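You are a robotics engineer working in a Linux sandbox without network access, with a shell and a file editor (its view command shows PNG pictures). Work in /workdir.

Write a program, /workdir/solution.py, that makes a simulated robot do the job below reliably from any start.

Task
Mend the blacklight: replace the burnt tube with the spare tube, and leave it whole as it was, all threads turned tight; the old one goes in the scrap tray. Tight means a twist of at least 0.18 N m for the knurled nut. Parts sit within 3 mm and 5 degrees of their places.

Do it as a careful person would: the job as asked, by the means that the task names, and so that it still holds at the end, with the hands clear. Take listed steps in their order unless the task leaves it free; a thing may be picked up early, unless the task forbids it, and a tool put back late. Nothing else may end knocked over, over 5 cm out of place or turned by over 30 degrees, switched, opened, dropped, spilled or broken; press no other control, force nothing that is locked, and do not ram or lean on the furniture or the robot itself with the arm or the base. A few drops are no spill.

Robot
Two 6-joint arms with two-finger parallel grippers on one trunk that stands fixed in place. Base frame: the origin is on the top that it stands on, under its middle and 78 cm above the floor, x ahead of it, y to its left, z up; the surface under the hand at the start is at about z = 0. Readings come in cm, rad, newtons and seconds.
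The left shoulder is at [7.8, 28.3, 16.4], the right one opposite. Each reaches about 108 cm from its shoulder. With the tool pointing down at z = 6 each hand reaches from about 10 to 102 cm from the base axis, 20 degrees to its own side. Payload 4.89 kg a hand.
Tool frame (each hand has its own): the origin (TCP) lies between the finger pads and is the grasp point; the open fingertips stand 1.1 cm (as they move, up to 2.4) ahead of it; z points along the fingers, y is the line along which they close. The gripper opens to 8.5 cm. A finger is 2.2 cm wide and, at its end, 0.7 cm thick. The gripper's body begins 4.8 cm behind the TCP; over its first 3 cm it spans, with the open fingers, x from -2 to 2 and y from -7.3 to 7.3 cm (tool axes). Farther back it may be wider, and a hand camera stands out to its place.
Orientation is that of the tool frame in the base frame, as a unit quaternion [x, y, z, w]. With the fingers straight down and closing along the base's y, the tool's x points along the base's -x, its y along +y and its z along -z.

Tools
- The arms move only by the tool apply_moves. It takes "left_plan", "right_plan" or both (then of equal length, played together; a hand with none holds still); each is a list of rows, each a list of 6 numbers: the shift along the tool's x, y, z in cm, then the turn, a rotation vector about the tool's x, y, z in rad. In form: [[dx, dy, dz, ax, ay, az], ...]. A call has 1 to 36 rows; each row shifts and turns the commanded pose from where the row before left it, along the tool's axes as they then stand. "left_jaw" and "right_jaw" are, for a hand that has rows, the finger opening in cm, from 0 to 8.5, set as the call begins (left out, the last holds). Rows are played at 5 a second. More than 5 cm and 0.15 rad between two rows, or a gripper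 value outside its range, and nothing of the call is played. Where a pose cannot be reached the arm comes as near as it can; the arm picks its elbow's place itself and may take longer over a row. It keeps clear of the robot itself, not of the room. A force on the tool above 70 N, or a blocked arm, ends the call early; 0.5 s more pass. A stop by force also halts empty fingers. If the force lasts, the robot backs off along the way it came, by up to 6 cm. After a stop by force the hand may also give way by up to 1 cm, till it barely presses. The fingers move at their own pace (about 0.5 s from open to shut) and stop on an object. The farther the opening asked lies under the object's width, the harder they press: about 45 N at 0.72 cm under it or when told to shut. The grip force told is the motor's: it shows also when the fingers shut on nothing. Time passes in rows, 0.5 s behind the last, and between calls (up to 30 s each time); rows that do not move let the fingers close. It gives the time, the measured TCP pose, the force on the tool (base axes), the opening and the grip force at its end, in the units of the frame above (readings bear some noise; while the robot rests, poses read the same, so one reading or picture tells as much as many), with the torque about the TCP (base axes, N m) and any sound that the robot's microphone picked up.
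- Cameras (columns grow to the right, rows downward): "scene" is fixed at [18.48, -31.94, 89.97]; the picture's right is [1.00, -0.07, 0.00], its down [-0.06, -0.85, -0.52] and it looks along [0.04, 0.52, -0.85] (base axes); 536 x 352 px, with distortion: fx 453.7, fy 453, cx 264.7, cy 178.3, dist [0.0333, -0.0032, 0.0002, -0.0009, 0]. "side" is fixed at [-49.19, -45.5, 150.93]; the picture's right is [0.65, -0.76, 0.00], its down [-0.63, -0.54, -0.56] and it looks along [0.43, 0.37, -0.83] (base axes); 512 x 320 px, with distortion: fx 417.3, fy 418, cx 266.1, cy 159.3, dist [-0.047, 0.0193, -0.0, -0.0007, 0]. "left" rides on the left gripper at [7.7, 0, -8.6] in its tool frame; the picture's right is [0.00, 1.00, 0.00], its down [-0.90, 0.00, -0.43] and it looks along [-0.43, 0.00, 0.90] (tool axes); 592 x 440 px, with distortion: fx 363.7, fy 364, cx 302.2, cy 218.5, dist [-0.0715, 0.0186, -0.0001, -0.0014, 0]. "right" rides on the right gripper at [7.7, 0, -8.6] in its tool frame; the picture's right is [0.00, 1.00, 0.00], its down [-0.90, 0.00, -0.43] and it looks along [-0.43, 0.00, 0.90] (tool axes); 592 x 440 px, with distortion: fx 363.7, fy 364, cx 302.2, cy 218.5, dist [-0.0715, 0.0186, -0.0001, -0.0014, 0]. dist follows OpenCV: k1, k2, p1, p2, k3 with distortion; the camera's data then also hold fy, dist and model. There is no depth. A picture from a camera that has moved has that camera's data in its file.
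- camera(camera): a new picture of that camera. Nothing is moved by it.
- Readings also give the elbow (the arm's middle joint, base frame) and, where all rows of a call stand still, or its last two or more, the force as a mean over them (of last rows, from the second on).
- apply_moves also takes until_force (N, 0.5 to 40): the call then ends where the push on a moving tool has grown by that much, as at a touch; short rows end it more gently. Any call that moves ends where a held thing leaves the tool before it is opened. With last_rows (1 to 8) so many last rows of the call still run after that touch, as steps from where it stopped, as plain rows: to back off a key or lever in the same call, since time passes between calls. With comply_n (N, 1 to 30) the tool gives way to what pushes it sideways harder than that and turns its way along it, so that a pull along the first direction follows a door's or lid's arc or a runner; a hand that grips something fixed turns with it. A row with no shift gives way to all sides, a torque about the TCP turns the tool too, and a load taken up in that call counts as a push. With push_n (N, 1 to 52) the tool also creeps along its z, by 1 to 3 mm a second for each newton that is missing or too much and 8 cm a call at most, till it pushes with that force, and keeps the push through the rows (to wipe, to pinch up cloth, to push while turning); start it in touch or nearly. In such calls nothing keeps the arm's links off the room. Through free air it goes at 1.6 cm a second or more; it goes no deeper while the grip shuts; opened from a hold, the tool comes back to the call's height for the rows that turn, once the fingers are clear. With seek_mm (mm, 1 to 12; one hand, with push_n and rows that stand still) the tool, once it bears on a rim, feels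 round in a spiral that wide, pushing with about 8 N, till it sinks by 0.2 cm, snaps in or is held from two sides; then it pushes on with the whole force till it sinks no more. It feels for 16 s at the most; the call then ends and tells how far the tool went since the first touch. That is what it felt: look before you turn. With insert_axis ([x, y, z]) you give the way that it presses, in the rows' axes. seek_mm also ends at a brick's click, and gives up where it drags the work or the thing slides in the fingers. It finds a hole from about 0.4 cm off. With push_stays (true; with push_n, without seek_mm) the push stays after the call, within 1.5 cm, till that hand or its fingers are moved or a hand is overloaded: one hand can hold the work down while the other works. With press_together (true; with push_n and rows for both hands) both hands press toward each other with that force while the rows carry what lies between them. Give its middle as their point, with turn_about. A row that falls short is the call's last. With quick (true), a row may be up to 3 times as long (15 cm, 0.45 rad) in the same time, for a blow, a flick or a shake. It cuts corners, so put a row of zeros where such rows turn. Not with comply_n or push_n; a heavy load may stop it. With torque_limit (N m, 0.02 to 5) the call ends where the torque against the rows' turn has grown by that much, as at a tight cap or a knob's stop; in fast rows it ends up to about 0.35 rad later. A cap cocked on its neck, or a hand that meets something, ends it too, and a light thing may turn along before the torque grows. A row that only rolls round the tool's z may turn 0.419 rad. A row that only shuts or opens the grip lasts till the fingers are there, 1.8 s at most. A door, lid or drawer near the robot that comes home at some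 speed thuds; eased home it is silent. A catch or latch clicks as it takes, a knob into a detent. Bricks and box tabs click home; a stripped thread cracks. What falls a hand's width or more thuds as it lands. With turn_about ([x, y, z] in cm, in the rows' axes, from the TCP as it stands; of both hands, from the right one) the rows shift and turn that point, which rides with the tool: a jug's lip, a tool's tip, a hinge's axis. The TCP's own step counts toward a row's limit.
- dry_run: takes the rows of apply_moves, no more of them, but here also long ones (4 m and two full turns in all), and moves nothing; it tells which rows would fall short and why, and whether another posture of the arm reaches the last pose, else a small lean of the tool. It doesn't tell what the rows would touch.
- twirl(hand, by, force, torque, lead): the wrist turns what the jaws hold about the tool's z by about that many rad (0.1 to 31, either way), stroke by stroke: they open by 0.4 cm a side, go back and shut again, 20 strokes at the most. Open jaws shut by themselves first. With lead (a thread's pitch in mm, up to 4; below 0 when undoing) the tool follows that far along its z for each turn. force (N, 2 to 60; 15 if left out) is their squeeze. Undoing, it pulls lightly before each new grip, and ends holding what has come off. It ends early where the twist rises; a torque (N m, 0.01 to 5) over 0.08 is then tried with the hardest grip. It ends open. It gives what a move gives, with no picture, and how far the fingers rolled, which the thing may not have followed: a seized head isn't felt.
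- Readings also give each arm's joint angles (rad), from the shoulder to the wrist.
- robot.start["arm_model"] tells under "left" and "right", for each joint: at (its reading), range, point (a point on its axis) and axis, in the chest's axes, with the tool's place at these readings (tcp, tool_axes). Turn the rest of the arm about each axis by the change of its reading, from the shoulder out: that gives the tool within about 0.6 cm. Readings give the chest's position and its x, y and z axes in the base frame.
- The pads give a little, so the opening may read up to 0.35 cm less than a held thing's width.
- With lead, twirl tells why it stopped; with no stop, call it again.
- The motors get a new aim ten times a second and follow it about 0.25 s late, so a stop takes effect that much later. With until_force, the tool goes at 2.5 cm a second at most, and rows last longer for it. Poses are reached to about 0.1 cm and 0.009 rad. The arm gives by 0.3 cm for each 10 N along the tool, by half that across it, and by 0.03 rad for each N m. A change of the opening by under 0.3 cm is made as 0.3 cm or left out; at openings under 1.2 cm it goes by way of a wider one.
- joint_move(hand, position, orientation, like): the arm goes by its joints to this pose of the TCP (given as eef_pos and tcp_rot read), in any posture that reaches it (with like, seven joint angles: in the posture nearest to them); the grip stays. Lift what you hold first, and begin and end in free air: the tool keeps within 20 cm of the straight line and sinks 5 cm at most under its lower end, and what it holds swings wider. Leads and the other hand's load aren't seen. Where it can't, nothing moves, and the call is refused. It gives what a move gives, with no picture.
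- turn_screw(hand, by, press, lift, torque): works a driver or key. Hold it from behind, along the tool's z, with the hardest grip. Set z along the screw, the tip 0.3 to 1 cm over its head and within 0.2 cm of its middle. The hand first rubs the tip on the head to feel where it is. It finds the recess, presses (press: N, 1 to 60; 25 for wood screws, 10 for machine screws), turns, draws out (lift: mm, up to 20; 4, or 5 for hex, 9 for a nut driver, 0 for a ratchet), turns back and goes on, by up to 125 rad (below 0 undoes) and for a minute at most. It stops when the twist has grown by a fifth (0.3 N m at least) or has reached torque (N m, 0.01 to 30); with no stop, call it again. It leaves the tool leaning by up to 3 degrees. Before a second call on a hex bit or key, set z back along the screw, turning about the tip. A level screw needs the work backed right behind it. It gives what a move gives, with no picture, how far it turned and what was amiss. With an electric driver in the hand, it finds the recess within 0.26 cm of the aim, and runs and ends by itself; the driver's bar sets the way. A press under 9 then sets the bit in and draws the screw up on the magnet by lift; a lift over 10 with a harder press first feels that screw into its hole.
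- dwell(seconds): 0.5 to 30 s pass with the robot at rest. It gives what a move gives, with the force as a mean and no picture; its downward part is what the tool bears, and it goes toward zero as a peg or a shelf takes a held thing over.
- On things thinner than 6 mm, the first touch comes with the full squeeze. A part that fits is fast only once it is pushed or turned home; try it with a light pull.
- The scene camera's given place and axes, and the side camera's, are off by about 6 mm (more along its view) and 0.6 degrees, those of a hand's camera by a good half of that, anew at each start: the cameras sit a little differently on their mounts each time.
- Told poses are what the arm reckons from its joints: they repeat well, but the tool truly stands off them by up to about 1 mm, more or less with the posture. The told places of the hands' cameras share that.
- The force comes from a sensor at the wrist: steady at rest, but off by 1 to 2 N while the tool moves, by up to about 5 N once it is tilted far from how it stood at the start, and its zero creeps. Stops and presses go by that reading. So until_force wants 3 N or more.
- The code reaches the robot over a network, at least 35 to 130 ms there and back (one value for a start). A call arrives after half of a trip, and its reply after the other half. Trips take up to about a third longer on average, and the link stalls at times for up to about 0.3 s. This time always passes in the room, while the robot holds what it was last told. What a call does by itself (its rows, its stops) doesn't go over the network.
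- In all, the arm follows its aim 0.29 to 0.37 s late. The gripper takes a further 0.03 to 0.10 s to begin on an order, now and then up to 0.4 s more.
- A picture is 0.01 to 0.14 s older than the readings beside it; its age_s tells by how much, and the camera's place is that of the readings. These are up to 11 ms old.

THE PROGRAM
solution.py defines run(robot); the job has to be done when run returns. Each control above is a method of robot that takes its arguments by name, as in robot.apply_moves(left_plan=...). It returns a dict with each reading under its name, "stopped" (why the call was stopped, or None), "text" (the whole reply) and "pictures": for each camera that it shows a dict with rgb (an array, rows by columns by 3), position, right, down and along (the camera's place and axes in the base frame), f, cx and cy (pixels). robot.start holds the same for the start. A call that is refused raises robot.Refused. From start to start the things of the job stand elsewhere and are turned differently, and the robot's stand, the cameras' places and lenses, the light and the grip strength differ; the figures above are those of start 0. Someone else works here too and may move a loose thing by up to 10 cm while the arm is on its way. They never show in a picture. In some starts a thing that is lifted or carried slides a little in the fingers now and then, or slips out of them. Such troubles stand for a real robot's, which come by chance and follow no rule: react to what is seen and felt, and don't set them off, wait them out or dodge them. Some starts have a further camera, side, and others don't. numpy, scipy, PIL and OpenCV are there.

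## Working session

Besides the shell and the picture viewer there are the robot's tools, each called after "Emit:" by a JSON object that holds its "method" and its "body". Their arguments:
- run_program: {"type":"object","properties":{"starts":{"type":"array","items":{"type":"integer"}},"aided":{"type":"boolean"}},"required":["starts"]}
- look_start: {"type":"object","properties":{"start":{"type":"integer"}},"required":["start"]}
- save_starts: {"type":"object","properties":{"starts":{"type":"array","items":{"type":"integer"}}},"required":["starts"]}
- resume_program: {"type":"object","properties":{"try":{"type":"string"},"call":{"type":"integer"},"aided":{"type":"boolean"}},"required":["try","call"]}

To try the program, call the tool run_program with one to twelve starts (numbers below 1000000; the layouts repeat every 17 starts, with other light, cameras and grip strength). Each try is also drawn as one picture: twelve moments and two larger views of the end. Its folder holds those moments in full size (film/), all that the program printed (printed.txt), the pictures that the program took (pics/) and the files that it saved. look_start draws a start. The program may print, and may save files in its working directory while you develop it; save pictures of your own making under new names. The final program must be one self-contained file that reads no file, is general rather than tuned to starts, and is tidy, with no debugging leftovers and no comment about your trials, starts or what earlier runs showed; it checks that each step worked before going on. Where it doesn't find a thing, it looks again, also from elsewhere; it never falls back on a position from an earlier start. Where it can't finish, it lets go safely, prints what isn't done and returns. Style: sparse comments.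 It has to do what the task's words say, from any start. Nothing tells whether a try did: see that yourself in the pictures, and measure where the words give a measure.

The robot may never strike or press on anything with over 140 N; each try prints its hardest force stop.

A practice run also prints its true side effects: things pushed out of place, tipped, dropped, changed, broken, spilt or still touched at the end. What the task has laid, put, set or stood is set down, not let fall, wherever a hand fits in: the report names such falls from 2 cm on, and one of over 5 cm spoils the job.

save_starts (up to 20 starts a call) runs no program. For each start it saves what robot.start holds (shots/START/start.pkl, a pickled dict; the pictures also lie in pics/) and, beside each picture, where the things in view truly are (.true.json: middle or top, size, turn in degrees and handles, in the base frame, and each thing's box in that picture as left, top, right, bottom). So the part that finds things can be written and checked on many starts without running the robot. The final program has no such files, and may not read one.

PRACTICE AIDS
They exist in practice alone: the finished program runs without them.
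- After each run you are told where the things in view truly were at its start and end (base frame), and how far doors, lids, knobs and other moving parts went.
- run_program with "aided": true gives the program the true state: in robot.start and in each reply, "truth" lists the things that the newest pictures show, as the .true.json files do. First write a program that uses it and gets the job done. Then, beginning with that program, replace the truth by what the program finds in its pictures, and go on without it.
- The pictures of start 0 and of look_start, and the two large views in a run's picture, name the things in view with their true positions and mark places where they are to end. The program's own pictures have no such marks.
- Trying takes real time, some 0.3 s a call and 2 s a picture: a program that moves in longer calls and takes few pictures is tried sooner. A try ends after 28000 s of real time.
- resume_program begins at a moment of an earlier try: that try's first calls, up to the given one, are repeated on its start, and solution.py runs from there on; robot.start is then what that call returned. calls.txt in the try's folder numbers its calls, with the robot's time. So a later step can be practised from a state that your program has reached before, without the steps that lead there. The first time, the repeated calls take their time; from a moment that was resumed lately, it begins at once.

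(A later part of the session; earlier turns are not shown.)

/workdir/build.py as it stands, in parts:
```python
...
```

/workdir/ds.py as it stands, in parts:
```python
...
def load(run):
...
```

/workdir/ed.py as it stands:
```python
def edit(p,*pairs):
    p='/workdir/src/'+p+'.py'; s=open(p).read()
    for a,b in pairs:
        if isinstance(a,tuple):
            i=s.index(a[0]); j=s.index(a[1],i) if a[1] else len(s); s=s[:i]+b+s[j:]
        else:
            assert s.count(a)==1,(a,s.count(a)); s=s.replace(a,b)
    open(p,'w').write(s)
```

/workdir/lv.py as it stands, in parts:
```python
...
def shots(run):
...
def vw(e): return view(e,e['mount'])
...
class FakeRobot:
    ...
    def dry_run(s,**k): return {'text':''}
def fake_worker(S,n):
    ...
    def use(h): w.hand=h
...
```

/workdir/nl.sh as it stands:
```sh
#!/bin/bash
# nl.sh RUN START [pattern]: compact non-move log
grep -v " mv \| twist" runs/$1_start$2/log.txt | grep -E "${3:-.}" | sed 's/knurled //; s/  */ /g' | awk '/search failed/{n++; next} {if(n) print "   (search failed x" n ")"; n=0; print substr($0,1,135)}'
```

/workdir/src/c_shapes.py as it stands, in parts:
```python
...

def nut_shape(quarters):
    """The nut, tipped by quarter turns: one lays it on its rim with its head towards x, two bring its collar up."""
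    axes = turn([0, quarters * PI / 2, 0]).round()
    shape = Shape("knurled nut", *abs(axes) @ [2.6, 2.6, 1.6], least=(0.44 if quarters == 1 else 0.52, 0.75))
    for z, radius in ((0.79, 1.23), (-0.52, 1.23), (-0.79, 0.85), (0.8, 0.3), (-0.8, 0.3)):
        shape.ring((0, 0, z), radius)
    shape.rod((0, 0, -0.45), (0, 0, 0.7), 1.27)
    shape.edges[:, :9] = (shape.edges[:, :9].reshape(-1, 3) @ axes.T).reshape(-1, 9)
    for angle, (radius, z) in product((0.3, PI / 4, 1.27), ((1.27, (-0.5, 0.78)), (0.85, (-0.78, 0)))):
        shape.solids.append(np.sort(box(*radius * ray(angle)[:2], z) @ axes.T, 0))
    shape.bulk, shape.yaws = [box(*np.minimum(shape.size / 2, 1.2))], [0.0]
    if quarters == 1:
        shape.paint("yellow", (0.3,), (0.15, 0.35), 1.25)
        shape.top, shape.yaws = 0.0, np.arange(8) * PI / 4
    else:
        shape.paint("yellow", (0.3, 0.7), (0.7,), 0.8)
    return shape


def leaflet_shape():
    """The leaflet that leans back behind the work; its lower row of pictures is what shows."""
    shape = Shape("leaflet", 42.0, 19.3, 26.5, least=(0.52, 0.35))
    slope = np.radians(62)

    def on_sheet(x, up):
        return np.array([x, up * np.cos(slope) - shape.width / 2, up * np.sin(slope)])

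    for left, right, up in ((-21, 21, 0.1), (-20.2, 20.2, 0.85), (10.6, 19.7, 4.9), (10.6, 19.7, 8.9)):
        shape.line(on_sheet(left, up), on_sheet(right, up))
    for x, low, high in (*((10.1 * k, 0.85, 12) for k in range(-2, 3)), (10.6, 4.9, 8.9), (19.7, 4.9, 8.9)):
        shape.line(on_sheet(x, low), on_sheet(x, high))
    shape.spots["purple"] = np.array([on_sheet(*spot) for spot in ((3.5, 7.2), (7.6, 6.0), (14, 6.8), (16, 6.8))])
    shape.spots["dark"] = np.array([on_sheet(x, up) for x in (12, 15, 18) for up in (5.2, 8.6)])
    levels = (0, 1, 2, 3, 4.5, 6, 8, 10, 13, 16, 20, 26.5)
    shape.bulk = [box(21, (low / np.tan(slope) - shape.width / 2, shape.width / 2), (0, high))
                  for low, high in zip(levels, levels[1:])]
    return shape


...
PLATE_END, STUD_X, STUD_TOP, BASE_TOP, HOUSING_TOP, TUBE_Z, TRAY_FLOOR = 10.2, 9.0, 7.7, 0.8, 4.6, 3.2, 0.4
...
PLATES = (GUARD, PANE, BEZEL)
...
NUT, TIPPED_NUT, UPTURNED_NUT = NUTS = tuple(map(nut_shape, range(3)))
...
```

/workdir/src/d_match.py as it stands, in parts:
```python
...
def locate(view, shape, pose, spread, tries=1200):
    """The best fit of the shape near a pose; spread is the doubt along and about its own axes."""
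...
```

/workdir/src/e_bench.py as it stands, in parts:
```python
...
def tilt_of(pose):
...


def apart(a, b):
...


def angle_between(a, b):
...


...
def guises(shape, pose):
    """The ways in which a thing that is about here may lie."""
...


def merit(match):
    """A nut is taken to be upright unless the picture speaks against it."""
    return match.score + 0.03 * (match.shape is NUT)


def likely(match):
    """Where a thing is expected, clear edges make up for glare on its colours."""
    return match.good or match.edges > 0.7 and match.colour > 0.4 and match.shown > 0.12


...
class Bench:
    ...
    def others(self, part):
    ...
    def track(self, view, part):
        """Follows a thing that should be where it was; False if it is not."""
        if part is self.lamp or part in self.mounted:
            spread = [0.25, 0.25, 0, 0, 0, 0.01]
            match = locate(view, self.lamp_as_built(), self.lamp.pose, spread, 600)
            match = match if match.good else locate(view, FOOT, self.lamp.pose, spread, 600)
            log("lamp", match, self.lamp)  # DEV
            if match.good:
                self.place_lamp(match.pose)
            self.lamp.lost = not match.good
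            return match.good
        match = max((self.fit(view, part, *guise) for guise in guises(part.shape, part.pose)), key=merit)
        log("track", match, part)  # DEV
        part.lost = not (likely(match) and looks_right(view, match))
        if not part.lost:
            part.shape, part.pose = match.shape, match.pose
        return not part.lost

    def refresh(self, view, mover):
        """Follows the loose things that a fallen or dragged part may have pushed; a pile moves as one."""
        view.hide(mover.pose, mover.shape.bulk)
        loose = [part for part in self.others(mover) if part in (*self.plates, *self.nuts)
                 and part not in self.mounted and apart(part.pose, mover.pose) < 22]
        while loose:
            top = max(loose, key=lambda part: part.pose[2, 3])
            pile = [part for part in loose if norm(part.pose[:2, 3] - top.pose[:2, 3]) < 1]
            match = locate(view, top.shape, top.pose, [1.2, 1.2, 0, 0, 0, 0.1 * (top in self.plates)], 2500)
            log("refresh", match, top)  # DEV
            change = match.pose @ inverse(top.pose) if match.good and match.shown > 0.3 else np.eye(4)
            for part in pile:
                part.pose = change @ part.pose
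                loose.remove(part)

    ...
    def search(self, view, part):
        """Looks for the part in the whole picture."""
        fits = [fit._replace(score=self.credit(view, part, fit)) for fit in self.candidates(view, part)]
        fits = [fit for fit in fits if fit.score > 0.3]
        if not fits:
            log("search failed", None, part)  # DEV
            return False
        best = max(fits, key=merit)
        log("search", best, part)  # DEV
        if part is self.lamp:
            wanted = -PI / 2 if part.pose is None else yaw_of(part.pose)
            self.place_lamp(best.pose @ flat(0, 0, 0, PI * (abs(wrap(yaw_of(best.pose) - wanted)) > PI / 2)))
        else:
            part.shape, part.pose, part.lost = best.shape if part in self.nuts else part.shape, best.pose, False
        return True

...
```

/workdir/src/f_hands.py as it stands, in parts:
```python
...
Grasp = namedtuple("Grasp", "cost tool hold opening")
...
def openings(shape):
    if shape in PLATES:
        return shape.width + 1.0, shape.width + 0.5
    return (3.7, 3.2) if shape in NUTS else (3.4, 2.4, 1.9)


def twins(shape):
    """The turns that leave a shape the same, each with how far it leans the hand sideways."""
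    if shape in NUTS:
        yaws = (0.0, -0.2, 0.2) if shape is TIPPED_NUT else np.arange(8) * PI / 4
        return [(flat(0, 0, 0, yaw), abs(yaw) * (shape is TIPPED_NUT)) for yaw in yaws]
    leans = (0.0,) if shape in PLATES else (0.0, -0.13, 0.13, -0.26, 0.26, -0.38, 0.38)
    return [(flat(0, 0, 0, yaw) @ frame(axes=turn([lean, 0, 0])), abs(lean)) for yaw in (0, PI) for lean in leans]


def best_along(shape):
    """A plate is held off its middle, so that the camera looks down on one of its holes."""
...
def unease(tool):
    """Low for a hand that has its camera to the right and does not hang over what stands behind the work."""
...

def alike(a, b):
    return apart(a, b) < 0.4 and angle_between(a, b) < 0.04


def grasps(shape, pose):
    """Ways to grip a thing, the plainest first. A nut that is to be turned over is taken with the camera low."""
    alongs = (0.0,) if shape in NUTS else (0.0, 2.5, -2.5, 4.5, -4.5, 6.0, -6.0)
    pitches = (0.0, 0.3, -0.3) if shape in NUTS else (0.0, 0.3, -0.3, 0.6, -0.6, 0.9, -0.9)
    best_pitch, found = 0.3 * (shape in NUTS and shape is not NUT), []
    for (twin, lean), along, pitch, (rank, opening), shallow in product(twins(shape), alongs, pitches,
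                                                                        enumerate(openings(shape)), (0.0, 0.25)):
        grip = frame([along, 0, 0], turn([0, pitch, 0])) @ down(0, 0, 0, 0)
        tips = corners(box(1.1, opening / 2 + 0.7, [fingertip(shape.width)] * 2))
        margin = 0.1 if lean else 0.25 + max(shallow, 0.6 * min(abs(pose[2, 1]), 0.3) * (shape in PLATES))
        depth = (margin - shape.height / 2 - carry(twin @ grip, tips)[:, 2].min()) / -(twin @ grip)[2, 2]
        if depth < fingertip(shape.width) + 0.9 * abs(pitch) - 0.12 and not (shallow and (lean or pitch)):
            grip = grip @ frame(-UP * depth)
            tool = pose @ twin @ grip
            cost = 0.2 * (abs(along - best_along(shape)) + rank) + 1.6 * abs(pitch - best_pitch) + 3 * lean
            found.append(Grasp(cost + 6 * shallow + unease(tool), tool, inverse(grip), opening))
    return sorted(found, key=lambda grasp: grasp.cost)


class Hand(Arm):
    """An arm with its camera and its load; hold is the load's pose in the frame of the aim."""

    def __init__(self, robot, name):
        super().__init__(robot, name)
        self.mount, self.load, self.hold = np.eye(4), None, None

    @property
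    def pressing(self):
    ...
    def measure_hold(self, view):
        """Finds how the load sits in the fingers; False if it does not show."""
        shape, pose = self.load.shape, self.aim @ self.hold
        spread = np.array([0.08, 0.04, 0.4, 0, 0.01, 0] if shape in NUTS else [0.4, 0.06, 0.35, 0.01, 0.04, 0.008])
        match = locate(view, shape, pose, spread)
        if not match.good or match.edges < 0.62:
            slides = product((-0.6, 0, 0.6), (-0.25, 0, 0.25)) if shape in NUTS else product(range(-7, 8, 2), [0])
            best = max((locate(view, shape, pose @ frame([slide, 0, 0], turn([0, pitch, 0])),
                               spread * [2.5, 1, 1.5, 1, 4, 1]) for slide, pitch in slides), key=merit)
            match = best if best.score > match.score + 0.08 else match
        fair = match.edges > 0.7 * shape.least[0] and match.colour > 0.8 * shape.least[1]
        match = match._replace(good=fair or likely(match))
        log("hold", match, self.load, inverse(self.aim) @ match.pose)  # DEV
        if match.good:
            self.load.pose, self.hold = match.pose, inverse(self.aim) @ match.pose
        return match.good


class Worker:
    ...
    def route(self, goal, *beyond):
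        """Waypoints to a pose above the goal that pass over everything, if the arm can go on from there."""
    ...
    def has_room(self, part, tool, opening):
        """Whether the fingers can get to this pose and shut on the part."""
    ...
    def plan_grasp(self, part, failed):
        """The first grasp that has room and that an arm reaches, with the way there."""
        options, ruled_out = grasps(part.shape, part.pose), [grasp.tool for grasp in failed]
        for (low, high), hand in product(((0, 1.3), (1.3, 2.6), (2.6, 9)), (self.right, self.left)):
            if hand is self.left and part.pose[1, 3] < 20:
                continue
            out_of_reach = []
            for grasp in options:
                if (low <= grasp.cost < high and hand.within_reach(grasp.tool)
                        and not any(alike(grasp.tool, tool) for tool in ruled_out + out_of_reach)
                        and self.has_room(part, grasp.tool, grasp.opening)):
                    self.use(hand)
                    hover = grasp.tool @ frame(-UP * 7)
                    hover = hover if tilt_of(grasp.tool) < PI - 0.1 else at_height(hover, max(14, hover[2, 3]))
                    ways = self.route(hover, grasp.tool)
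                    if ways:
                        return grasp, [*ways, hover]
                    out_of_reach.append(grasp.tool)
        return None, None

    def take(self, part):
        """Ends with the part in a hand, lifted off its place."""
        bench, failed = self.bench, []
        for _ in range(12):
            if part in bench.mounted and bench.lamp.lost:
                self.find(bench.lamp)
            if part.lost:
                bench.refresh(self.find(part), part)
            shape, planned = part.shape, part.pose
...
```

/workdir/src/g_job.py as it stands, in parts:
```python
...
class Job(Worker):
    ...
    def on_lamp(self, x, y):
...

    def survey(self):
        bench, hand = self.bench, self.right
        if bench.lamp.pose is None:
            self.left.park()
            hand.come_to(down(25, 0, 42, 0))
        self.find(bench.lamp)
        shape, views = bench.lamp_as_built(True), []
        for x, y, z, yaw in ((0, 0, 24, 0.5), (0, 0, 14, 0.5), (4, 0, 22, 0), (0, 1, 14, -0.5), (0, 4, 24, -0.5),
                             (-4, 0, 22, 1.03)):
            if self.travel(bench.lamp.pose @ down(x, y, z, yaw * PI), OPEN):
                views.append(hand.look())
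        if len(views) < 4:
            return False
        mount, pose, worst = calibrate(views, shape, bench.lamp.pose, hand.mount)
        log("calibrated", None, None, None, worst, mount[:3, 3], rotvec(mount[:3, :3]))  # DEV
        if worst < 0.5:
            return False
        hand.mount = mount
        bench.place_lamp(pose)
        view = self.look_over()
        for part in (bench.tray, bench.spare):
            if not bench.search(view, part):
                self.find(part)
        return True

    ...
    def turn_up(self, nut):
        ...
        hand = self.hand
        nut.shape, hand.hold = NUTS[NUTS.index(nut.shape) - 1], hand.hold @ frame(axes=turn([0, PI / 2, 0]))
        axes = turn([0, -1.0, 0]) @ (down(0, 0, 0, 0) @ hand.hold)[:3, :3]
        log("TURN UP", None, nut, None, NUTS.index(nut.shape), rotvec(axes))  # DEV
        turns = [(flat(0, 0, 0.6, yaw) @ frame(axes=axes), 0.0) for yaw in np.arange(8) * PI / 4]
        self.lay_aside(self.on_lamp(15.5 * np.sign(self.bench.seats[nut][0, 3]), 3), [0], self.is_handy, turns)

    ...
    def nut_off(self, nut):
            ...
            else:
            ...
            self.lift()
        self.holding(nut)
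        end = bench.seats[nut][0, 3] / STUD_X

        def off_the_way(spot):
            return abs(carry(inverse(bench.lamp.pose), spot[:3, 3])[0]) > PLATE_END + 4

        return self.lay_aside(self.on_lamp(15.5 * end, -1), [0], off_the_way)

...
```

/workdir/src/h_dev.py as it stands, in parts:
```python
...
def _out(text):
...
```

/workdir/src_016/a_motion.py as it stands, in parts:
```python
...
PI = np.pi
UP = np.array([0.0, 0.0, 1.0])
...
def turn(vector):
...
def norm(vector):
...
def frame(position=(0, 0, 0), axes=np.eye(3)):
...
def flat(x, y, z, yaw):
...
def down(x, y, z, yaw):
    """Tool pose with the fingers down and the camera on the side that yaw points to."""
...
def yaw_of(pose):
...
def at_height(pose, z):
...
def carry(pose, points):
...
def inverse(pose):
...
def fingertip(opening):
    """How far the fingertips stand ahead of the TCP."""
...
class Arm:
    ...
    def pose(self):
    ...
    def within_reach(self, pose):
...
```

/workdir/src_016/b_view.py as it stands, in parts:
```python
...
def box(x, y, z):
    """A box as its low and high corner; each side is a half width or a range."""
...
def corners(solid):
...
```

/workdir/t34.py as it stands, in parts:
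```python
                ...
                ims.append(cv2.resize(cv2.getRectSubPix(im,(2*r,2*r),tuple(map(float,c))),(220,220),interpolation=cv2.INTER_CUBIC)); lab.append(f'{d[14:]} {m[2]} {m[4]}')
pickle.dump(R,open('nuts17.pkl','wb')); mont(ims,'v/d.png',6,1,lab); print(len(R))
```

View /workdir/v/d.png

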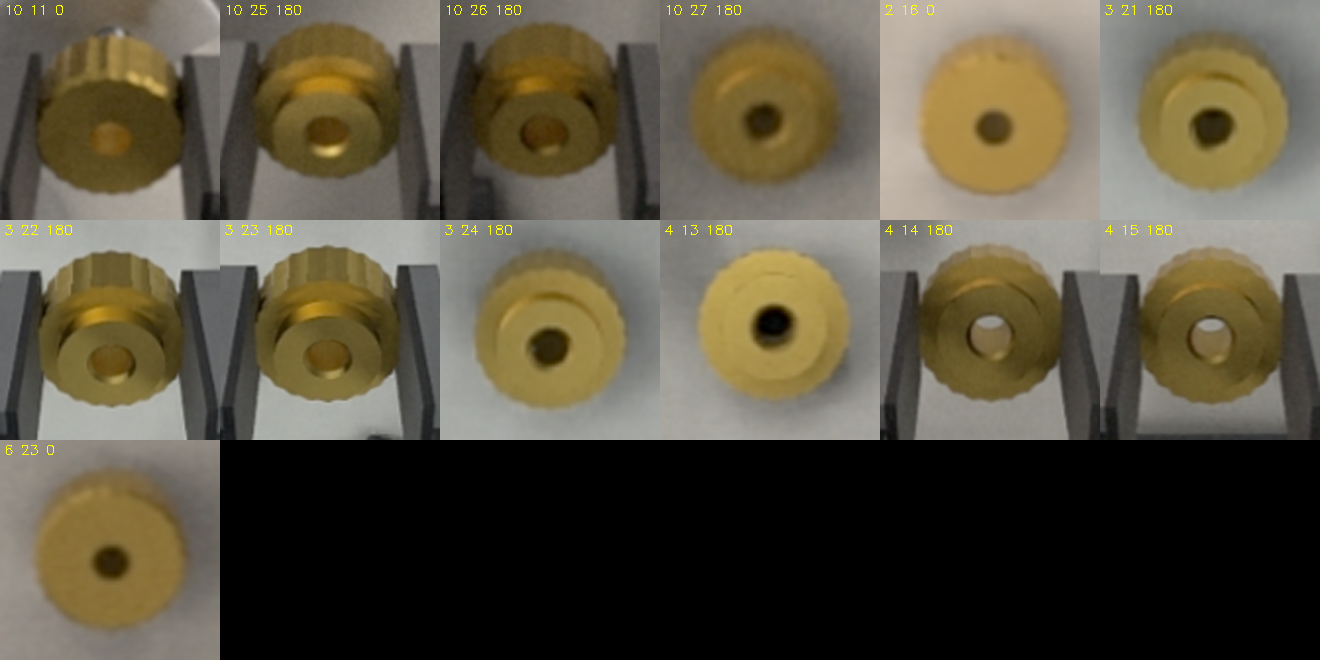

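```bash
cd /workdir && cat > t35.py <<'E'
from t30 import *
R=pickle.load(open('nuts17.pkl','rb'))
src=open('src/c_shapes.py').read(); src=src[src.index('def nut_shape'):src.index('def leaflet_shape')]
def variant(cr,hr,hb):
    ns=dict(globals()); exec(src.replace('(-0.79, 0.85)',f'(-0.79, {cr})').replace('(0.85, (',f'({cr}, (').replace('(-0.8, 0.3)',f'(-0.8, {hr})').replace('(-0.52, 1.23)',f'({hb}, 1.23)').replace('(-0.5, 0.78)',f'({hb+.02}, 0.78)'),ns); return ns['nut_shape'](2)
V={}
def get(run,n):
    if (run,n) not in V: e=shots(run)[n]; V[run,n]=(e,vw(e))
    return V[run,n]
def fit(r,shape):
    run,n,kind,tt,p=r; e,v=get(run,n)
    if kind=='hold':
        tilt=e['tool'][2,2]>-0.99
        return locate(v,shape,flat(*p,yaw_of(e['tool'])),[0.1,0.05,0.4,0,0.01,0],500)
    return locate(v,shape,flat(*p,0),[.3,.3,0,0,0,0],500)
I=[r for r in R if r[3]==180]
if len(sys.argv)<2:
  for cr,hr,hb in product((.85,.92,.98),(.3,.36,.42),(-.4,-.52)):
    s=variant(cr,hr,hb); print(cr,hr,hb,[round(np.mean([fit(r,s).edges for r in I if r[2]==k]),3) for k in ('hold','track')])
else:
  for kind,tt in product(('hold','track'),(0,180)):
    d=np.array([[fit(r,s).edges for s in (NUT,UPTURNED_NUT)] for r in R if r[2]==kind and r[3]==tt]); print(kind,tt,'U',d[:,0].min().round(2),'I',d[:,1].min().round(2),d[:,1].max().round(2),'U-I',np.sort(d[:,0]-d[:,1]).round(2))
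E
python3 t35.py
```

```text
0.85 0.3 -0.4 [np.float64(0.493), np.float64(0.681)]
0.85 0.3 -0.52 [np.float64(0.517), np.float64(0.703)]
0.85 0.36 -0.4 [np.float64(0.537), np.float64(0.67)]
0.85 0.36 -0.52 [np.float64(0.544), np.float64(0.692)]
0.85 0.42 -0.4 [np.float64(0.585), np.float64(0.614)]
0.85 0.42 -0.52 [np.float64(0.555), np.float64(0.635)]
0.92 0.3 -0.4 [np.float64(0.568), np.float64(0.689)]
0.92 0.3 -0.52 [np.float64(0.568), np.float64(0.71)]
0.92 0.36 -0.4 [np.float64(0.61), np.float64(0.678)]
0.92 0.36 -0.52 [np.float64(0.586), np.float64(0.697)]
0.92 0.42 -0.4 [np.float64(0.651), np.float64(0.625)]
0.92 0.42 -0.52 [np.float64(0.647), np.float64(0.641)]
0.98 0.3 -0.4 [np.float64(0.464), np.float64(0.661)]
0.98 0.3 -0.52 [np.float64(0.5), np.float64(0.679)]
0.98 0.36 -0.4 [np.float64(0.51), np.float64(0.65)]
0.98 0.36 -0.52 [np.float64(0.532), np.float64(0.668)]
0.98 0.42 -0.4 [np.float64(0.56), np.float64(0.595)]
0.98 0.42 -0.52 [np.float64(0.57), np.float64(0.609)]
```

```bash
cd /workdir && sed -i 's/(-0.79, 0.85), (0.8, 0.3), (-0.8, 0.3))/(-0.79, 0.91), (0.8, 0.3), (-0.8, 0.41))/; s/(0.85, (-0.78, 0))/(0.91, (-0.78, 0))/' src/c_shapes.py && python3 t35.py x
```

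```text
hold 0 U 0.47 I 0.16 0.46 U-I [0.17 0.2  0.2  0.21 0.23 0.23 0.23 0.23 0.24 0.25 0.25 0.26 0.26 0.27 0.27 0.27 0.28 0.28 0.28 0.28 0.29 0.29 0.3  0.3  0.31 0.32 0.32 0.33 0.33 0.33 0.33
 0.33 0.36 0.38 0.38 0.38 0.41 0.41 0.41]
hold 180 U 0.46 I 0.57 0.72 U-I [-0.21 -0.2  -0.18 -0.17 -0.17 -0.12  0.06  0.07]
track 0 U 0.79 I 0.42 0.56 U-I [0.28 0.31 0.32 0.33 0.33 0.33 0.34 0.34 0.34 0.34 0.34 0.35 0.35 0.36 0.36 0.36 0.36 0.37 0.37 0.37 0.37]
track 180 U 0.6 I 0.51 0.73 U-I [0.06 0.09 0.09 0.12 0.12 0.15 0.16]
```

```bash
cd /workdir && python3 - <<'E'
from ed import edit
edit('e_bench',
(('def merit(match)','def likely('),'''def best_of(matches):
    """The best match. An upturned nut has all the edges of an upright one, and its collar's rim shows only in part."""
    best = max(matches, key=lambda match: match.score)
    upturned = [match for match in matches if best.shape is NUT and match.shape is UPTURNED_NUT
                and apart(match.pose, best.pose) < 1 and match.edges > 0.78 * best.edges]
    return max(upturned, key=lambda match: match.edges, default=best)


'''),
("match = max((self.fit(view, part, *guise) for guise in guises(part.shape, part.pose)), key=merit)","match = best_of([self.fit(view, part, *guise) for guise in guises(part.shape, part.pose)])"),
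("best = max(fits, key=merit)","best = best_of(fits)"),
('''        loose = [part for part in self.others(mover) if part in (*self.plates, *self.nuts)
                 and part not in self.mounted and apart(part.pose, mover.pose) < 22]
''','''        near = [part for part in self.others(mover) if part not in self.mounted and apart(part.pose, mover.pose) < 22]
        for part in (self.tray, self.burnt, self.spare):
            if part in near and apart(part.pose, mover.pose) < 14 and not self.track(view, part):
                self.search(view, part)
                part.lost = False
        loose = [part for part in (*self.plates, *self.nuts) if part in near]
'''),
)
edit('f_hands',
('return (3.7, 3.2) if shape in NUTS','return (3.7, 3.1) if shape in NUTS'),
('''    if shape in NUTS:
        yaws = (0.0, -0.2, 0.2) if shape is TIPPED_NUT else np.arange(8) * PI / 4
        return [(flat(0, 0, 0, yaw), abs(yaw) * (shape is TIPPED_NUT)) for yaw in yaws]
''','''    if shape in (NUT, UPTURNED_NUT):
        return [(flat(0, 0, 0, yaw), 0.0) for yaw in np.arange(20) * PI / 10]
'''),
(('def grasps(shape','class Hand'),'''def grasps(shape, pose):
    """Ways to grip a thing, the plainest first. A nut that is to be turned over is taken with the camera low."""
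    alongs = (0.0, 0.5, -0.5) if shape in NUTS else (0.0, 2.5, -2.5, 4.5, -4.5, 6.0, -6.0)
    raises = (0.0, 0.25, 0.7) if shape in NUTS else (0.0, 0.25)
    best_pitch, found = 0.3 * (shape in (TIPPED_NUT, UPTURNED_NUT)), []
    for (twin, lean), along, pitch, (rank, opening), raised in product(twins(shape), alongs, np.arange(-3, 4) * 0.3,
                                                                       enumerate(openings(shape)), raises):
        if raised and (lean or pitch):
            continue
        grip = frame([along, 0, 0], turn([0, pitch, 0])) @ down(0, 0, 0, 0)
        tips = corners(box(1.1, opening / 2 + 0.7, [fingertip(shape.width)] * 2))
        margin = 0.1 if lean else 0.25 + max(raised, 0.6 * min(abs(pose[2, 1]), 0.3) * (shape in PLATES))
        depth = (margin - shape.height / 2 - carry(twin @ grip, tips)[:, 2].min()) / -(twin @ grip)[2, 2]
        if depth < fingertip(shape.width) + 0.9 * abs(pitch) - 0.12:
            grip = grip @ frame(-UP * depth)
            tool = pose @ twin @ grip
            cost = (1.5 if shape in NUTS else 0.2) * abs(along - best_along(shape)) + 0.2 * rank + unease(tool)
            cost += 1.6 * abs(pitch - best_pitch) + 3 * lean + min(6 * raised, 2)
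            if shape is TIPPED_NUT and twin[0, 0] < 0:
                cost, grip = cost + 1.5, flat(0, 0, 0, PI) @ grip
            found.append(Grasp(cost, tool, inverse(grip), opening))
    return sorted(found, key=lambda grasp: grasp.cost)


'''),
('''        match = locate(view, shape, pose, spread)
''','''        match = best_of([locate(view, guise, pose, spread)
                         for guise in ((NUT, UPTURNED_NUT) if shape in (NUT, UPTURNED_NUT) else (shape,))])
'''),
('''            best = max((locate(view, shape, pose @ frame([slide, 0, 0], turn([0, pitch, 0])),
                               spread * [2.5, 1, 1.5, 1, 4, 1]) for slide, pitch in slides), key=merit)
''','''            best = best_of([locate(view, match.shape, pose @ frame([slide, 0, 0], turn([0, pitch, 0])),
                                   spread * [2.5, 1, 1.5, 1, 4, 1]) for slide, pitch in slides])
'''),
('self.load.pose, self.hold = match.pose, inverse(self.aim) @ match.pose','self.load.shape, self.load.pose, self.hold = match.shape, match.pose, inverse(self.aim) @ match.pose'),
(('        options, ruled_out = grasps','    def take('),'''        fetch = 0 if part.pose[1, 3] > 20 else 2
        options = [(grasp.cost // 1.3 + extra, hand, grasp) for grasp in grasps(part.shape, part.pose)
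                   for hand, extra in ((self.right, 0), (self.left, fetch + 0.5))]
        ruled_out = {hand: [grasp.tool for grasp in failed] for hand in (self.right, self.left)}
        for _, hand, grasp in sorted(options, key=lambda option: option[0]):
            if (hand.within_reach(grasp.tool) and not any(alike(grasp.tool, tool) for tool in ruled_out[hand])
                    and self.has_room(part, grasp.tool, grasp.opening)):
                self.use(hand)
                hover = grasp.tool @ frame(-UP * 7)
                hover = hover if tilt_of(grasp.tool) < PI - 0.1 else at_height(hover, max(14, hover[2, 3]))
                ways = self.route(hover, grasp.tool)
                if ways:
                    return grasp, [*ways, hover]
                ruled_out[hand].append(grasp.tool)
        return None, None

'''),
('''def alike(a, b):
    return apart(a, b) < 0.4 and angle_between(a, b) < 0.04''','''def alike(a, b):
    return apart(a, b) < 0.6 and norm(a[:3, :3] - b[:3, :3]) < 0.05'''),
)
edit('g_job',
('''        axes = turn([0, -1.0, 0]) @ (down(0, 0, 0, 0) @ hand.hold)[:3, :3]
''','''        level = (down(0, 0, 0, 0) @ hand.hold)[:3, :3]
        axes = turn([0, -np.clip(np.arctan2(level[0, 2], level[2, 2]) % (2 * PI) - 0.27, 0, 1.2), 0]) @ level
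'''),
("self.on_lamp(15.5 * np.sign(self.bench.seats[nut][0, 3]), 3), [0], self.is_handy, turns)","self.nut_place(nut), [0], self.is_handy, turns)"),
('''        end = bench.seats[nut][0, 3] / STUD_X

''','''
'''),
("self.on_lamp(15.5 * end, -1), [0], off_the_way)","self.nut_place(nut), [0], off_the_way)"),
('''    def survey(self):''','''    def nut_place(self, nut):
        return self.on_lamp(15 * np.sign(self.bench.seats[nut][0, 3]), 5)

    def survey(self):'''),
)
E
cat > t33.py <<'E'
from t30 import *
import time
for run,n,sh,p in (('017_start0',24,NUT,(19.6,33.2,0)),('017_start1',21,UPTURNED_NUT,(27,21.6,0)),('017_start2',20,NUT,(17.2,26.8,0)),('017_start5',12,NUT,(13.7,-18,0)),('017_start6',27,UPTURNED_NUT,(12.7,35.5,0)),('017_start7',12,TIPPED_NUT,(12.26,-19.36,1.54)),('017_start8',23,NUT,(13.6,34.2,0)),('017_start13',14,UPTURNED_NUT,(10.2,-27.8,0))):
    S=shots(run); w=fake_worker(S,n); b=w.bench; nut=b.nuts[int(p[1]>0)]; b.mounted.discard(nut); nut.shape=sh; nut.pose=flat(*p[:2],sh.height/2,p[2]); nut.lost=False
    b.leaflet.lost=True; b.survey(vw(S[8])); t0=time.time(); failed=[]
    for k in range(3):
        g,ways=w.plan_grasp(nut,failed)
        if g: print(run,w.hand.name,round(g.cost,2),g.opening,g.tool[:3,3],'z',g.tool[:3,2],round(time.time()-t0,1)); failed.append(g)
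        else: print(run,None,round(time.time()-t0,1)); break
E
python3 t33.py
```

```text
017_start0 right 0.0 3.7 [19.6   33.2    2.674] z [ 0.  0. -1.] 0.1
017_start0 right 0.31 3.7 [19.6   33.2    2.674] z [ 0.  0. -1.] 0.2
017_start0 right 0.49 3.7 [19.6   33.847  2.89 ] z [-0.    -0.296 -0.955] 0.3
017_start1 right 0.01 3.7 [27.    20.953  2.89 ] z [ 0.     0.296 -0.955] 0.1
017_start1 right 0.03 3.7 [26.8   20.985  2.89 ] z [ 0.091  0.281 -0.955] 0.1
017_start1 right 0.06 3.7 [27.2   20.985  2.89 ] z [-0.091  0.281 -0.955] 0.2
017_start2 right 0.81 3.7 [16.906 26.395  2.674] z [ 0.  0. -1.] 0.2
017_start2 right 1.0 3.7 [16.906 26.395  2.674] z [ 0.  0. -1.] 0.5
017_start2 right 1.02 3.7 [16.367 25.654  2.871] z [ 0.332  0.457 -0.825] 0.8
017_start5 right 1.39 3.7 [ 13.847 -18.      2.89 ] z [-0.296  0.    -0.955] 0.2
017_start5 right 1.57 3.7 [ 11.521 -17.292   2.618] z [ 0.745 -0.242 -0.622] 0.5
017_start5 right 1.84 3.7 [ 11.877 -17.408   2.871] z [ 0.537 -0.174 -0.825] 0.8
017_start6 right 0.06 3.7 [12.32  34.977  2.89 ] z [ 0.174  0.239 -0.955] 0.1
017_start6 right 0.09 3.7 [12.177 35.12   2.89 ] z [ 0.239  0.174 -0.955] 0.1
017_start6 right 0.13 3.7 [12.085 35.3    2.89 ] z [ 0.281  0.091 -0.955] 0.2
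017_start7 right 3.61 3.7 [ 11.405 -18.601   3.498] z [ 0.345 -0.306 -0.887] 0.3
017_start7 right 3.74 3.7 [ 11.775 -17.936   3.289] z [ 0.195 -0.571 -0.798] 0.5
017_start7 right 4.0 3.7 [ 11.761 -18.202   3.307] z [ 0.236 -0.303 -0.923] 0.9
017_start8 right 0.0 3.7 [13.6   34.2    2.674] z [ 0.  0. -1.] 0.1
017_start8 right 0.03 3.7 [13.6   34.2    2.674] z [ 0.  0. -1.] 0.1
017_start8 right 0.03 3.7 [13.6   34.2    2.674] z [ 0.  0. -1.] 0.2
017_start13 right 0.73 3.7 [  9.367 -26.654   2.871] z [ 0.332 -0.457 -0.825] 0.1
017_start13 right 0.76 3.7 [  9.762 -26.452   2.871] z [ 0.174 -0.537 -0.825] 0.1
017_start13 right 0.86 3.7 [ 10.2   -26.383   2.871] z [-0.    -0.565 -0.825] 0.2
```

```bash
cd /workdir && python3 - <<'E'
from ed import edit
edit('a_motion',('''        return "fall short" not in self.robot.dry_run(**{f"{self.name}_plan": rows})["text"]
''','''        verdict = self.robot.dry_run(**{f"{self.name}_plan": rows})["text"]
        log_dry(self, waypoints, len(rows), verdict)  # DEV
        return "fall short" not in verdict
'''))
edit('h_dev',('def log_start(','''def log_dry(hand, ways, n, text):
    if "fall short" in text:
        _out(f"   dry {hand.name[0]} {ways[-1][:3,3]} z{ways[-1][:3,2]} y{np.degrees(yaw_of(ways[-1])):.0f} n{n} {text[:260]!r}")


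def log_start('''))
E
sed -i 's/grep -v " mv \\| twist"/grep -v " mv \\| twist\\| dry "/' nl.sh; echo "def log_dry(*a): pass" >> lv.py; python3 build.py dev fuzz=0,1,0,1 stop=3
```

```text
1930 lines
```

Emit:
{"method": "run_program", "body": {"starts": [0,1,2,3,5,6,7,8,9,13], "aided": true}}

```text
start 0: the program ran to its end; ended at 1072 s after 1109 calls; force stops 0; side effects: none; picture: runs/018_start0/film.png
truly, at the start (base frame, cm): tube guard middle [18.0, 20.0, 5.0], turned -90.0 degrees; filter pane middle [18.0, 20.0, 5.8], turned -90.0 degrees; lamp bezel middle [18.0, 20.0, 6.7], turned -90.0 degrees; spare tube middle [23.5, 55.5, 1.2], turned -169.0 degrees; knurled nut middle [18.0, 29.0, 7.9], turned -90.0 degrees; knurled nut middle [18.0, 11.0, 7.9], turned -90.0 degrees; scrap top [25.0, -9.0, 0.4], turned -90.0 degrees; leaflet middle [43.5, 17.7, 13.3], turned -95.0 degrees; blacklight housing middle [18.0, 20.0, 3.9], turned -90.0 degrees; tube cradle middle [17.1, 56.2, 1.1], turned -128.0 degrees; scrap tray middle [25.0, -9.0, 1.3], turned -90.0 degrees
truly, at the end (base frame, cm): tube guard middle [18.0, 20.0, 5.0], turned -90.0 degrees; filter pane middle [18.0, 20.0, 5.9], turned -90.0 degrees; lamp bezel middle [18.0, 20.0, 6.7], turned -90.0 degrees; spare tube middle [23.5, 55.5, 1.2], turned -169.0 degrees; knurled nut middle [16.5, 5.9, 0.8], turned 104.0 degrees; scrap top [25.0, -9.0, 0.4], turned -90.0 degrees; leaflet middle [43.5, 17.7, 13.3], turned -95.0 degrees; tube cradle middle [17.1, 56.2, 1.1], turned -128.0 degrees; blacklight housing middle [18.0, 20.0, 3.9], turned -90.0 degrees
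Stopped, because the knurled nut was not found. Not done: take a nut off.

start 1: the program ran to its end; ended at 291 s after 169 calls; force stops 0; side effects: none; picture: runs/018_start1/film.png
truly, at the start (base frame, cm): tube guard middle [13.0, 5.0, 5.0], turned -90.0 degrees; filter pane middle [13.0, 5.0, 5.8], turned -90.0 degrees; lamp bezel middle [13.0, 5.0, 6.7], turned -90.0 degrees; spare tube middle [24.8, 26.2, 1.2], turned -41.0 degrees; knurled nut middle [13.0, 14.0, 7.9], turned -90.0 degrees; knurled nut middle [13.0, -4.0, 7.9], turned -90.0 degrees; scrap top [20.0, -24.0, 0.4], turned -90.0 degrees; leaflet middle [39.1, -4.9, 13.3], turned -96.0 degrees
truly, at the end (base frame, cm): tube guard middle [13.1, 4.4, 5.0], turned -89.0 degrees; filter pane middle [13.1, 4.4, 5.9], turned -89.0 degrees; lamp bezel middle [13.1, 4.4, 6.7], turned -89.0 degrees; spare tube middle [24.8, 26.2, 1.2], turned -41.0 degrees; knurled nut middle [18.1, 20.0, 0.8], turned -44.0 degrees; knurled nut middle [11.4, -10.7, 0.8], turned -46.0 degrees; scrap top [20.0, -24.0, 0.4], turned -90.0 degrees; tube cradle middle [19.3, 29.9, 1.1], turned -122.0 degrees; blacklight housing middle [13.1, 4.5, 3.9], turned -89.0 degrees; leaflet middle [39.1, -4.9, 13.3], turned -96.0 degrees
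The blacklight is mended and the burnt tube lies in the scrap tray.

start 2: the program ran to its end; ended at 366 s after 189 calls; force stops 0; side effects: none; picture: runs/018_start2/film.png
truly, at the start (base frame, cm): tube guard middle [18.0, 5.0, 5.0], turned -90.0 degrees; filter pane middle [18.0, 5.0, 5.8], turned -90.0 degrees; lamp bezel middle [18.0, 5.0, 6.7], turned -90.0 degrees; spare tube middle [16.4, 29.8, 0.8], turned 141.0 degrees; knurled nut middle [18.0, 14.0, 7.9], turned -90.0 degrees; knurled nut middle [18.0, -4.0, 7.9], turned -90.0 degrees; scrap top [25.0, -24.0, 0.4], turned -90.0 degrees; leaflet middle [44.1, 11.7, 13.3], turned -90.0 degrees
truly, at the end (base frame, cm): tube guard middle [17.9, 5.0, 5.0], turned -90.0 degrees; filter pane middle [17.9, 5.0, 5.9], turned -90.0 degrees; lamp bezel middle [17.9, 4.9, 6.7], turned -90.0 degrees; spare tube middle [16.4, 29.8, 0.8], turned 141.0 degrees; knurled nut middle [20.7, 20.4, 0.8], turned 41.0 degrees; knurled nut middle [26.3, -9.2, 0.8], turned -129.0 degrees; scrap top [25.0, -24.2, 0.4], turned -91.0 degrees; blacklight housing middle [17.9, 5.0, 3.9], turned -90.0 degrees; tube cradle middle [24.9, 37.2, 1.1], turned -97.0 degrees; leaflet middle [44.1, 11.7, 13.3], turned -90.0 degrees
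Stopped, because the knurled nut could not be gripped. Not done: take a nut off.

start 3: the program ran to its end; ended at 260 s after 145 calls; force stops 0; side effects: none; picture: runs/018_start3/film.png
truly, at the start (base frame, cm): tube guard middle [18.0, 0.0, 5.0], turned -90.0 degrees; filter pane middle [18.0, 0.0, 5.8], turned -90.0 degrees; lamp bezel middle [18.0, 0.0, 6.7], turned -90.0 degrees; spare tube middle [23.6, 30.1, 1.1], turned -176.0 degrees; knurled nut middle [18.0, 9.0, 7.9], turned -90.0 degrees; knurled nut middle [18.0, -9.0, 7.9], turned -90.0 degrees; scrap top [25.0, -29.0, 0.4], turned -90.0 degrees; leaflet middle [44.3, 1.6, 13.3], turned -82.0 degrees; blacklight housing middle [18.0, 0.0, 3.9], turned -90.0 degrees; tube cradle middle [16.3, 30.0, 1.1], turned -115.0 degrees
truly, at the end (base frame, cm): tube guard middle [18.1, 0.0, 5.0], turned -90.0 degrees; filter pane middle [18.1, 0.0, 5.9], turned -90.0 degrees; lamp bezel middle [18.1, 0.0, 6.7], turned -90.0 degrees; spare tube middle [23.6, 30.1, 1.1], turned -176.0 degrees; knurled nut middle [23.0, 15.1, 0.8], turned 135.0 degrees; knurled nut middle [16.1, -16.1, 0.8], turned -7.0 degrees; scrap top [25.0, -29.0, 0.4], turned -90.0 degrees; blacklight housing middle [18.1, 0.0, 3.9], turned -90.0 degrees; tube cradle middle [16.3, 30.0, 1.1], turned -115.0 degrees; leaflet middle [44.3, 1.6, 13.3], turned -82.0 degrees
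The blacklight is mended and the burnt tube lies in the scrap tray.

start 5: the program ran to its end; ended at 259 s after 141 calls; force stops 1, the hardest at 70 N; side effects: none; picture: runs/018_start5/film.png
truly, at the start (base frame, cm): tube guard middle [13.0, 5.0, 5.0], turned -90.0 degrees; filter pane middle [13.0, 5.0, 5.8], turned -90.0 degrees; lamp bezel middle [13.0, 5.0, 6.7], turned -90.0 degrees; spare tube middle [8.1, 26.4, 0.8], turned 12.0 degrees; knurled nut middle [13.0, 14.0, 7.9], turned -90.0 degrees; knurled nut middle [13.0, -4.0, 7.9], turned -90.0 degrees; scrap top [20.0, -24.0, 0.4], turned -90.0 degrees; leaflet middle [36.8, 10.3, 13.3], turned -93.0 degrees
truly, at the end (base frame, cm): tube guard middle [13.0, 4.7, 5.0], turned -90.0 degrees; filter pane middle [13.0, 4.7, 5.9], turned -90.0 degrees; lamp bezel middle [13.0, 4.7, 6.7], turned -90.0 degrees; spare tube middle [5.5, 31.4, 0.8], turned 36.0 degrees; knurled nut middle [14.3, 20.2, 0.8], turned -147.0 degrees; knurled nut middle [21.1, -9.2, 0.8], turned -47.0 degrees; scrap top [20.0, -24.0, 0.4], turned -90.0 degrees; blacklight housing middle [13.0, 4.7, 3.9], turned -90.0 degrees; tube cradle middle [21.0, 33.0, 1.1], turned -90.0 degrees; leaflet middle [36.8, 10.3, 13.3], turned -93.0 degrees
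Stopped, because there is no room to set the knurled nut down. Not done: take a nut off.

start 6: the program ran to its end; ended at 431 s after 234 calls; force stops 2, the hardest at 105 N; side effects: none; picture: runs/018_start6/film.png
truly, at the start (base frame, cm): tube guard middle [13.0, 15.0, 5.0], turned -90.0 degrees; filter pane middle [13.0, 15.0, 5.8], turned -90.0 degrees; lamp bezel middle [13.0, 15.0, 6.7], turned -90.0 degrees; spare tube middle [25.7, 51.0, 0.8], turned -88.0 degrees; knurled nut middle [13.0, 24.0, 7.9], turned -90.0 degrees; knurled nut middle [13.0, 6.0, 7.9], turned -90.0 degrees; scrap top [20.0, -14.0, 0.4], turned -90.0 degrees
truly, at the end (base frame, cm): 
Stopped, because there is no room to set the knurled nut down. Not done: take a nut off.

start 7: the program ran to its end; ended at 247 s after 176 calls; force stops 0; side effects: none; picture: runs/018_start7/film.png
truly, at the start (base frame, cm): tube guard middle [13.0, 0.0, 5.0], turned -90.0 degrees; filter pane middle [13.0, 0.0, 5.8], turned -90.0 degrees; lamp bezel middle [13.0, 0.0, 6.7], turned -90.0 degrees; spare tube middle [17.6, 16.7, 0.8], turned -170.0 degrees; knurled nut middle [13.0, 9.0, 7.9], turned -90.0 degrees; knurled nut middle [13.0, -9.0, 7.9], turned -90.0 degrees; leaflet middle [38.6, -1.2, 13.3], turned -84.0 degrees
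truly, at the end (base frame, cm): tube guard middle [13.0, 0.0, 5.0], turned -90.0 degrees; filter pane middle [12.9, 0.0, 5.9], turned -90.0 degrees; lamp bezel middle [12.9, 0.0, 6.7], turned -90.0 degrees; spare tube middle [17.6, 16.7, 0.8], turned -170.0 degrees; knurled nut middle [13.0, 9.0, 7.9], turned -90.0 degrees; knurled nut middle [26.0, -11.5, 1.3], turned 156.0 degrees; scrap top [20.0, -29.0, 0.4], turned -90.0 degrees; leaflet middle [38.6, -1.2, 13.3], turned -84.0 degrees; blacklight housing middle [13.0, 0.0, 3.9], turned -90.0 degrees; scrap tray middle [20.0, -29.0, 1.3], turned -90.0 degrees
Stopped, because there is no room to set the knurled nut down. Not done: take a nut off; take a nut off.

start 8: the program ran to its end; ended at 369 s after 175 calls; force stops 0; side effects: none; picture: runs/018_start8/film.png
truly, at the start (base frame, cm): tube guard middle [18.0, 15.0, 5.0], turned -90.0 degrees; filter pane middle [18.0, 15.0, 5.8], turned -90.0 degrees; lamp bezel middle [18.0, 15.0, 6.7], turned -90.0 degrees; spare tube middle [18.5, 43.0, 0.8], turned 81.0 degrees; knurled nut middle [18.0, 24.0, 7.9], turned -90.0 degrees; knurled nut middle [18.0, 6.0, 7.9], turned -90.0 degrees; scrap top [25.0, -14.0, 0.4], turned -90.0 degrees; leaflet middle [43.6, 15.2, 13.3], turned -93.0 degrees; scrap tray middle [25.0, -14.0, 1.3], turned -90.0 degrees; tube cradle middle [26.0, 43.0, 1.1], turned -90.0 degrees; blacklight housing middle [18.0, 15.0, 3.9], turned -90.0 degrees
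truly, at the end (base frame, cm): tube guard middle [18.0, 15.0, 5.0], turned -90.0 degrees; filter pane middle [18.0, 15.0, 5.9], turned -90.0 degrees; lamp bezel middle [18.0, 15.0, 6.7], turned -90.0 degrees; spare tube middle [18.5, 43.0, 0.8], turned 81.0 degrees; knurled nut middle [30.0, 32.5, 0.8], turned -124.0 degrees; knurled nut middle [26.2, 0.5, 0.8], turned -48.0 degrees; scrap top [25.0, -14.0, 0.4], turned -90.0 degrees; leaflet middle [44.3, 15.2, 13.3], turned -92.0 degrees; blacklight housing middle [18.0, 14.9, 3.9], turned -90.0 degrees; tube cradle middle [26.0, 43.0, 1.1], turned -90.0 degrees
Stopped, because there is no room to set the knurled nut down. Not done: take a nut off.

start 9: the program ran to its end; ended at 139 s after 74 calls; force stops 0; side effects: none; picture: runs/018_start9/film.png
truly, at the start (base frame, cm): tube guard middle [13.0, 5.0, 5.0], turned -90.0 degrees; filter pane middle [13.0, 5.0, 5.8], turned -90.0 degrees; lamp bezel middle [13.0, 5.0, 6.7], turned -90.0 degrees; spare tube middle [9.3, 29.6, 0.8], turned -13.0 degrees; knurled nut middle [13.0, 14.0, 7.9], turned -90.0 degrees; knurled nut middle [13.0, -4.0, 7.9], turned -90.0 degrees; scrap top [20.0, -24.0, 0.4], turned -90.0 degrees; leaflet middle [37.4, 7.4, 13.3], turned -93.0 degrees; tube cradle middle [21.0, 33.0, 1.1], turned -90.0 degrees
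truly, at the end (base frame, cm): tube guard middle [13.0, 5.0, 5.0], turned -90.0 degrees; filter pane middle [13.0, 5.0, 5.9], turned -90.0 degrees; lamp bezel middle [13.0, 5.0, 6.7], turned -90.0 degrees; spare tube middle [9.3, 29.6, 0.8], turned -13.0 degrees; knurled nut middle [13.0, 14.0, 7.9], turned -90.0 degrees; knurled nut middle [13.9, -7.9, 1.0], turned -72.0 degrees; scrap top [20.0, -24.0, 0.4], turned -90.0 degrees; blacklight housing middle [13.0, 5.0, 3.9], turned -90.0 degrees; scrap tray middle [20.0, -24.0, 1.3], turned -90.0 degrees; leaflet middle [37.4, 7.4, 13.3], turned -93.0 degrees
Stopped, because there is no room to set the knurled nut down. Not done: take a nut off; take a nut off.

start 13: the program ran to its end; ended at 195 s after 115 calls; force stops 0; side effects: none; picture: runs/018_start13/film.png
truly, at the start (base frame, cm): tube guard middle [18.0, -10.0, 5.0], turned -90.0 degrees; filter pane middle [18.0, -10.0, 5.8], turned -90.0 degrees; lamp bezel middle [18.0, -10.0, 6.7], turned -90.0 degrees; spare tube middle [22.5, 19.1, 1.1], turned 7.0 degrees; knurled nut middle [18.0, -1.0, 7.9], turned -90.0 degrees; knurled nut middle [18.0, -19.0, 7.9], turned -90.0 degrees; leaflet middle [42.6, -13.2, 13.3], turned -87.0 degrees; scrap tray middle [25.0, -39.0, 1.3], turned -90.0 degrees; blacklight housing middle [18.0, -10.0, 3.9], turned -90.0 degrees
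truly, at the end (base frame, cm): tube guard middle [18.0, -9.9, 5.0], turned -90.0 degrees; filter pane middle [18.0, -9.9, 5.9], turned -90.0 degrees; lamp bezel middle [17.9, -9.9, 6.7], turned -90.0 degrees; spare tube middle [22.5, 19.1, 1.1], turned 7.0 degrees; knurled nut middle [18.0, -0.9, 7.9], turned -90.0 degrees; knurled nut middle [31.9, -10.6, 1.3], turned 82.0 degrees; scrap top [25.0, -39.0, 0.4], turned -90.0 degrees; leaflet middle [42.7, -13.2, 13.3], turned -87.0 degrees; blacklight housing middle [18.0, -9.9, 3.9], turned -90.0 degrees; scrap tray middle [25.0, -39.0, 1.3], turned -90.0 degrees; tube cradle middle [14.4, 20.5, 1.1], turned -84.0 degrees
Stopped, because there is no room to set the knurled nut down. Not done: take a nut off; take a nut off.
```

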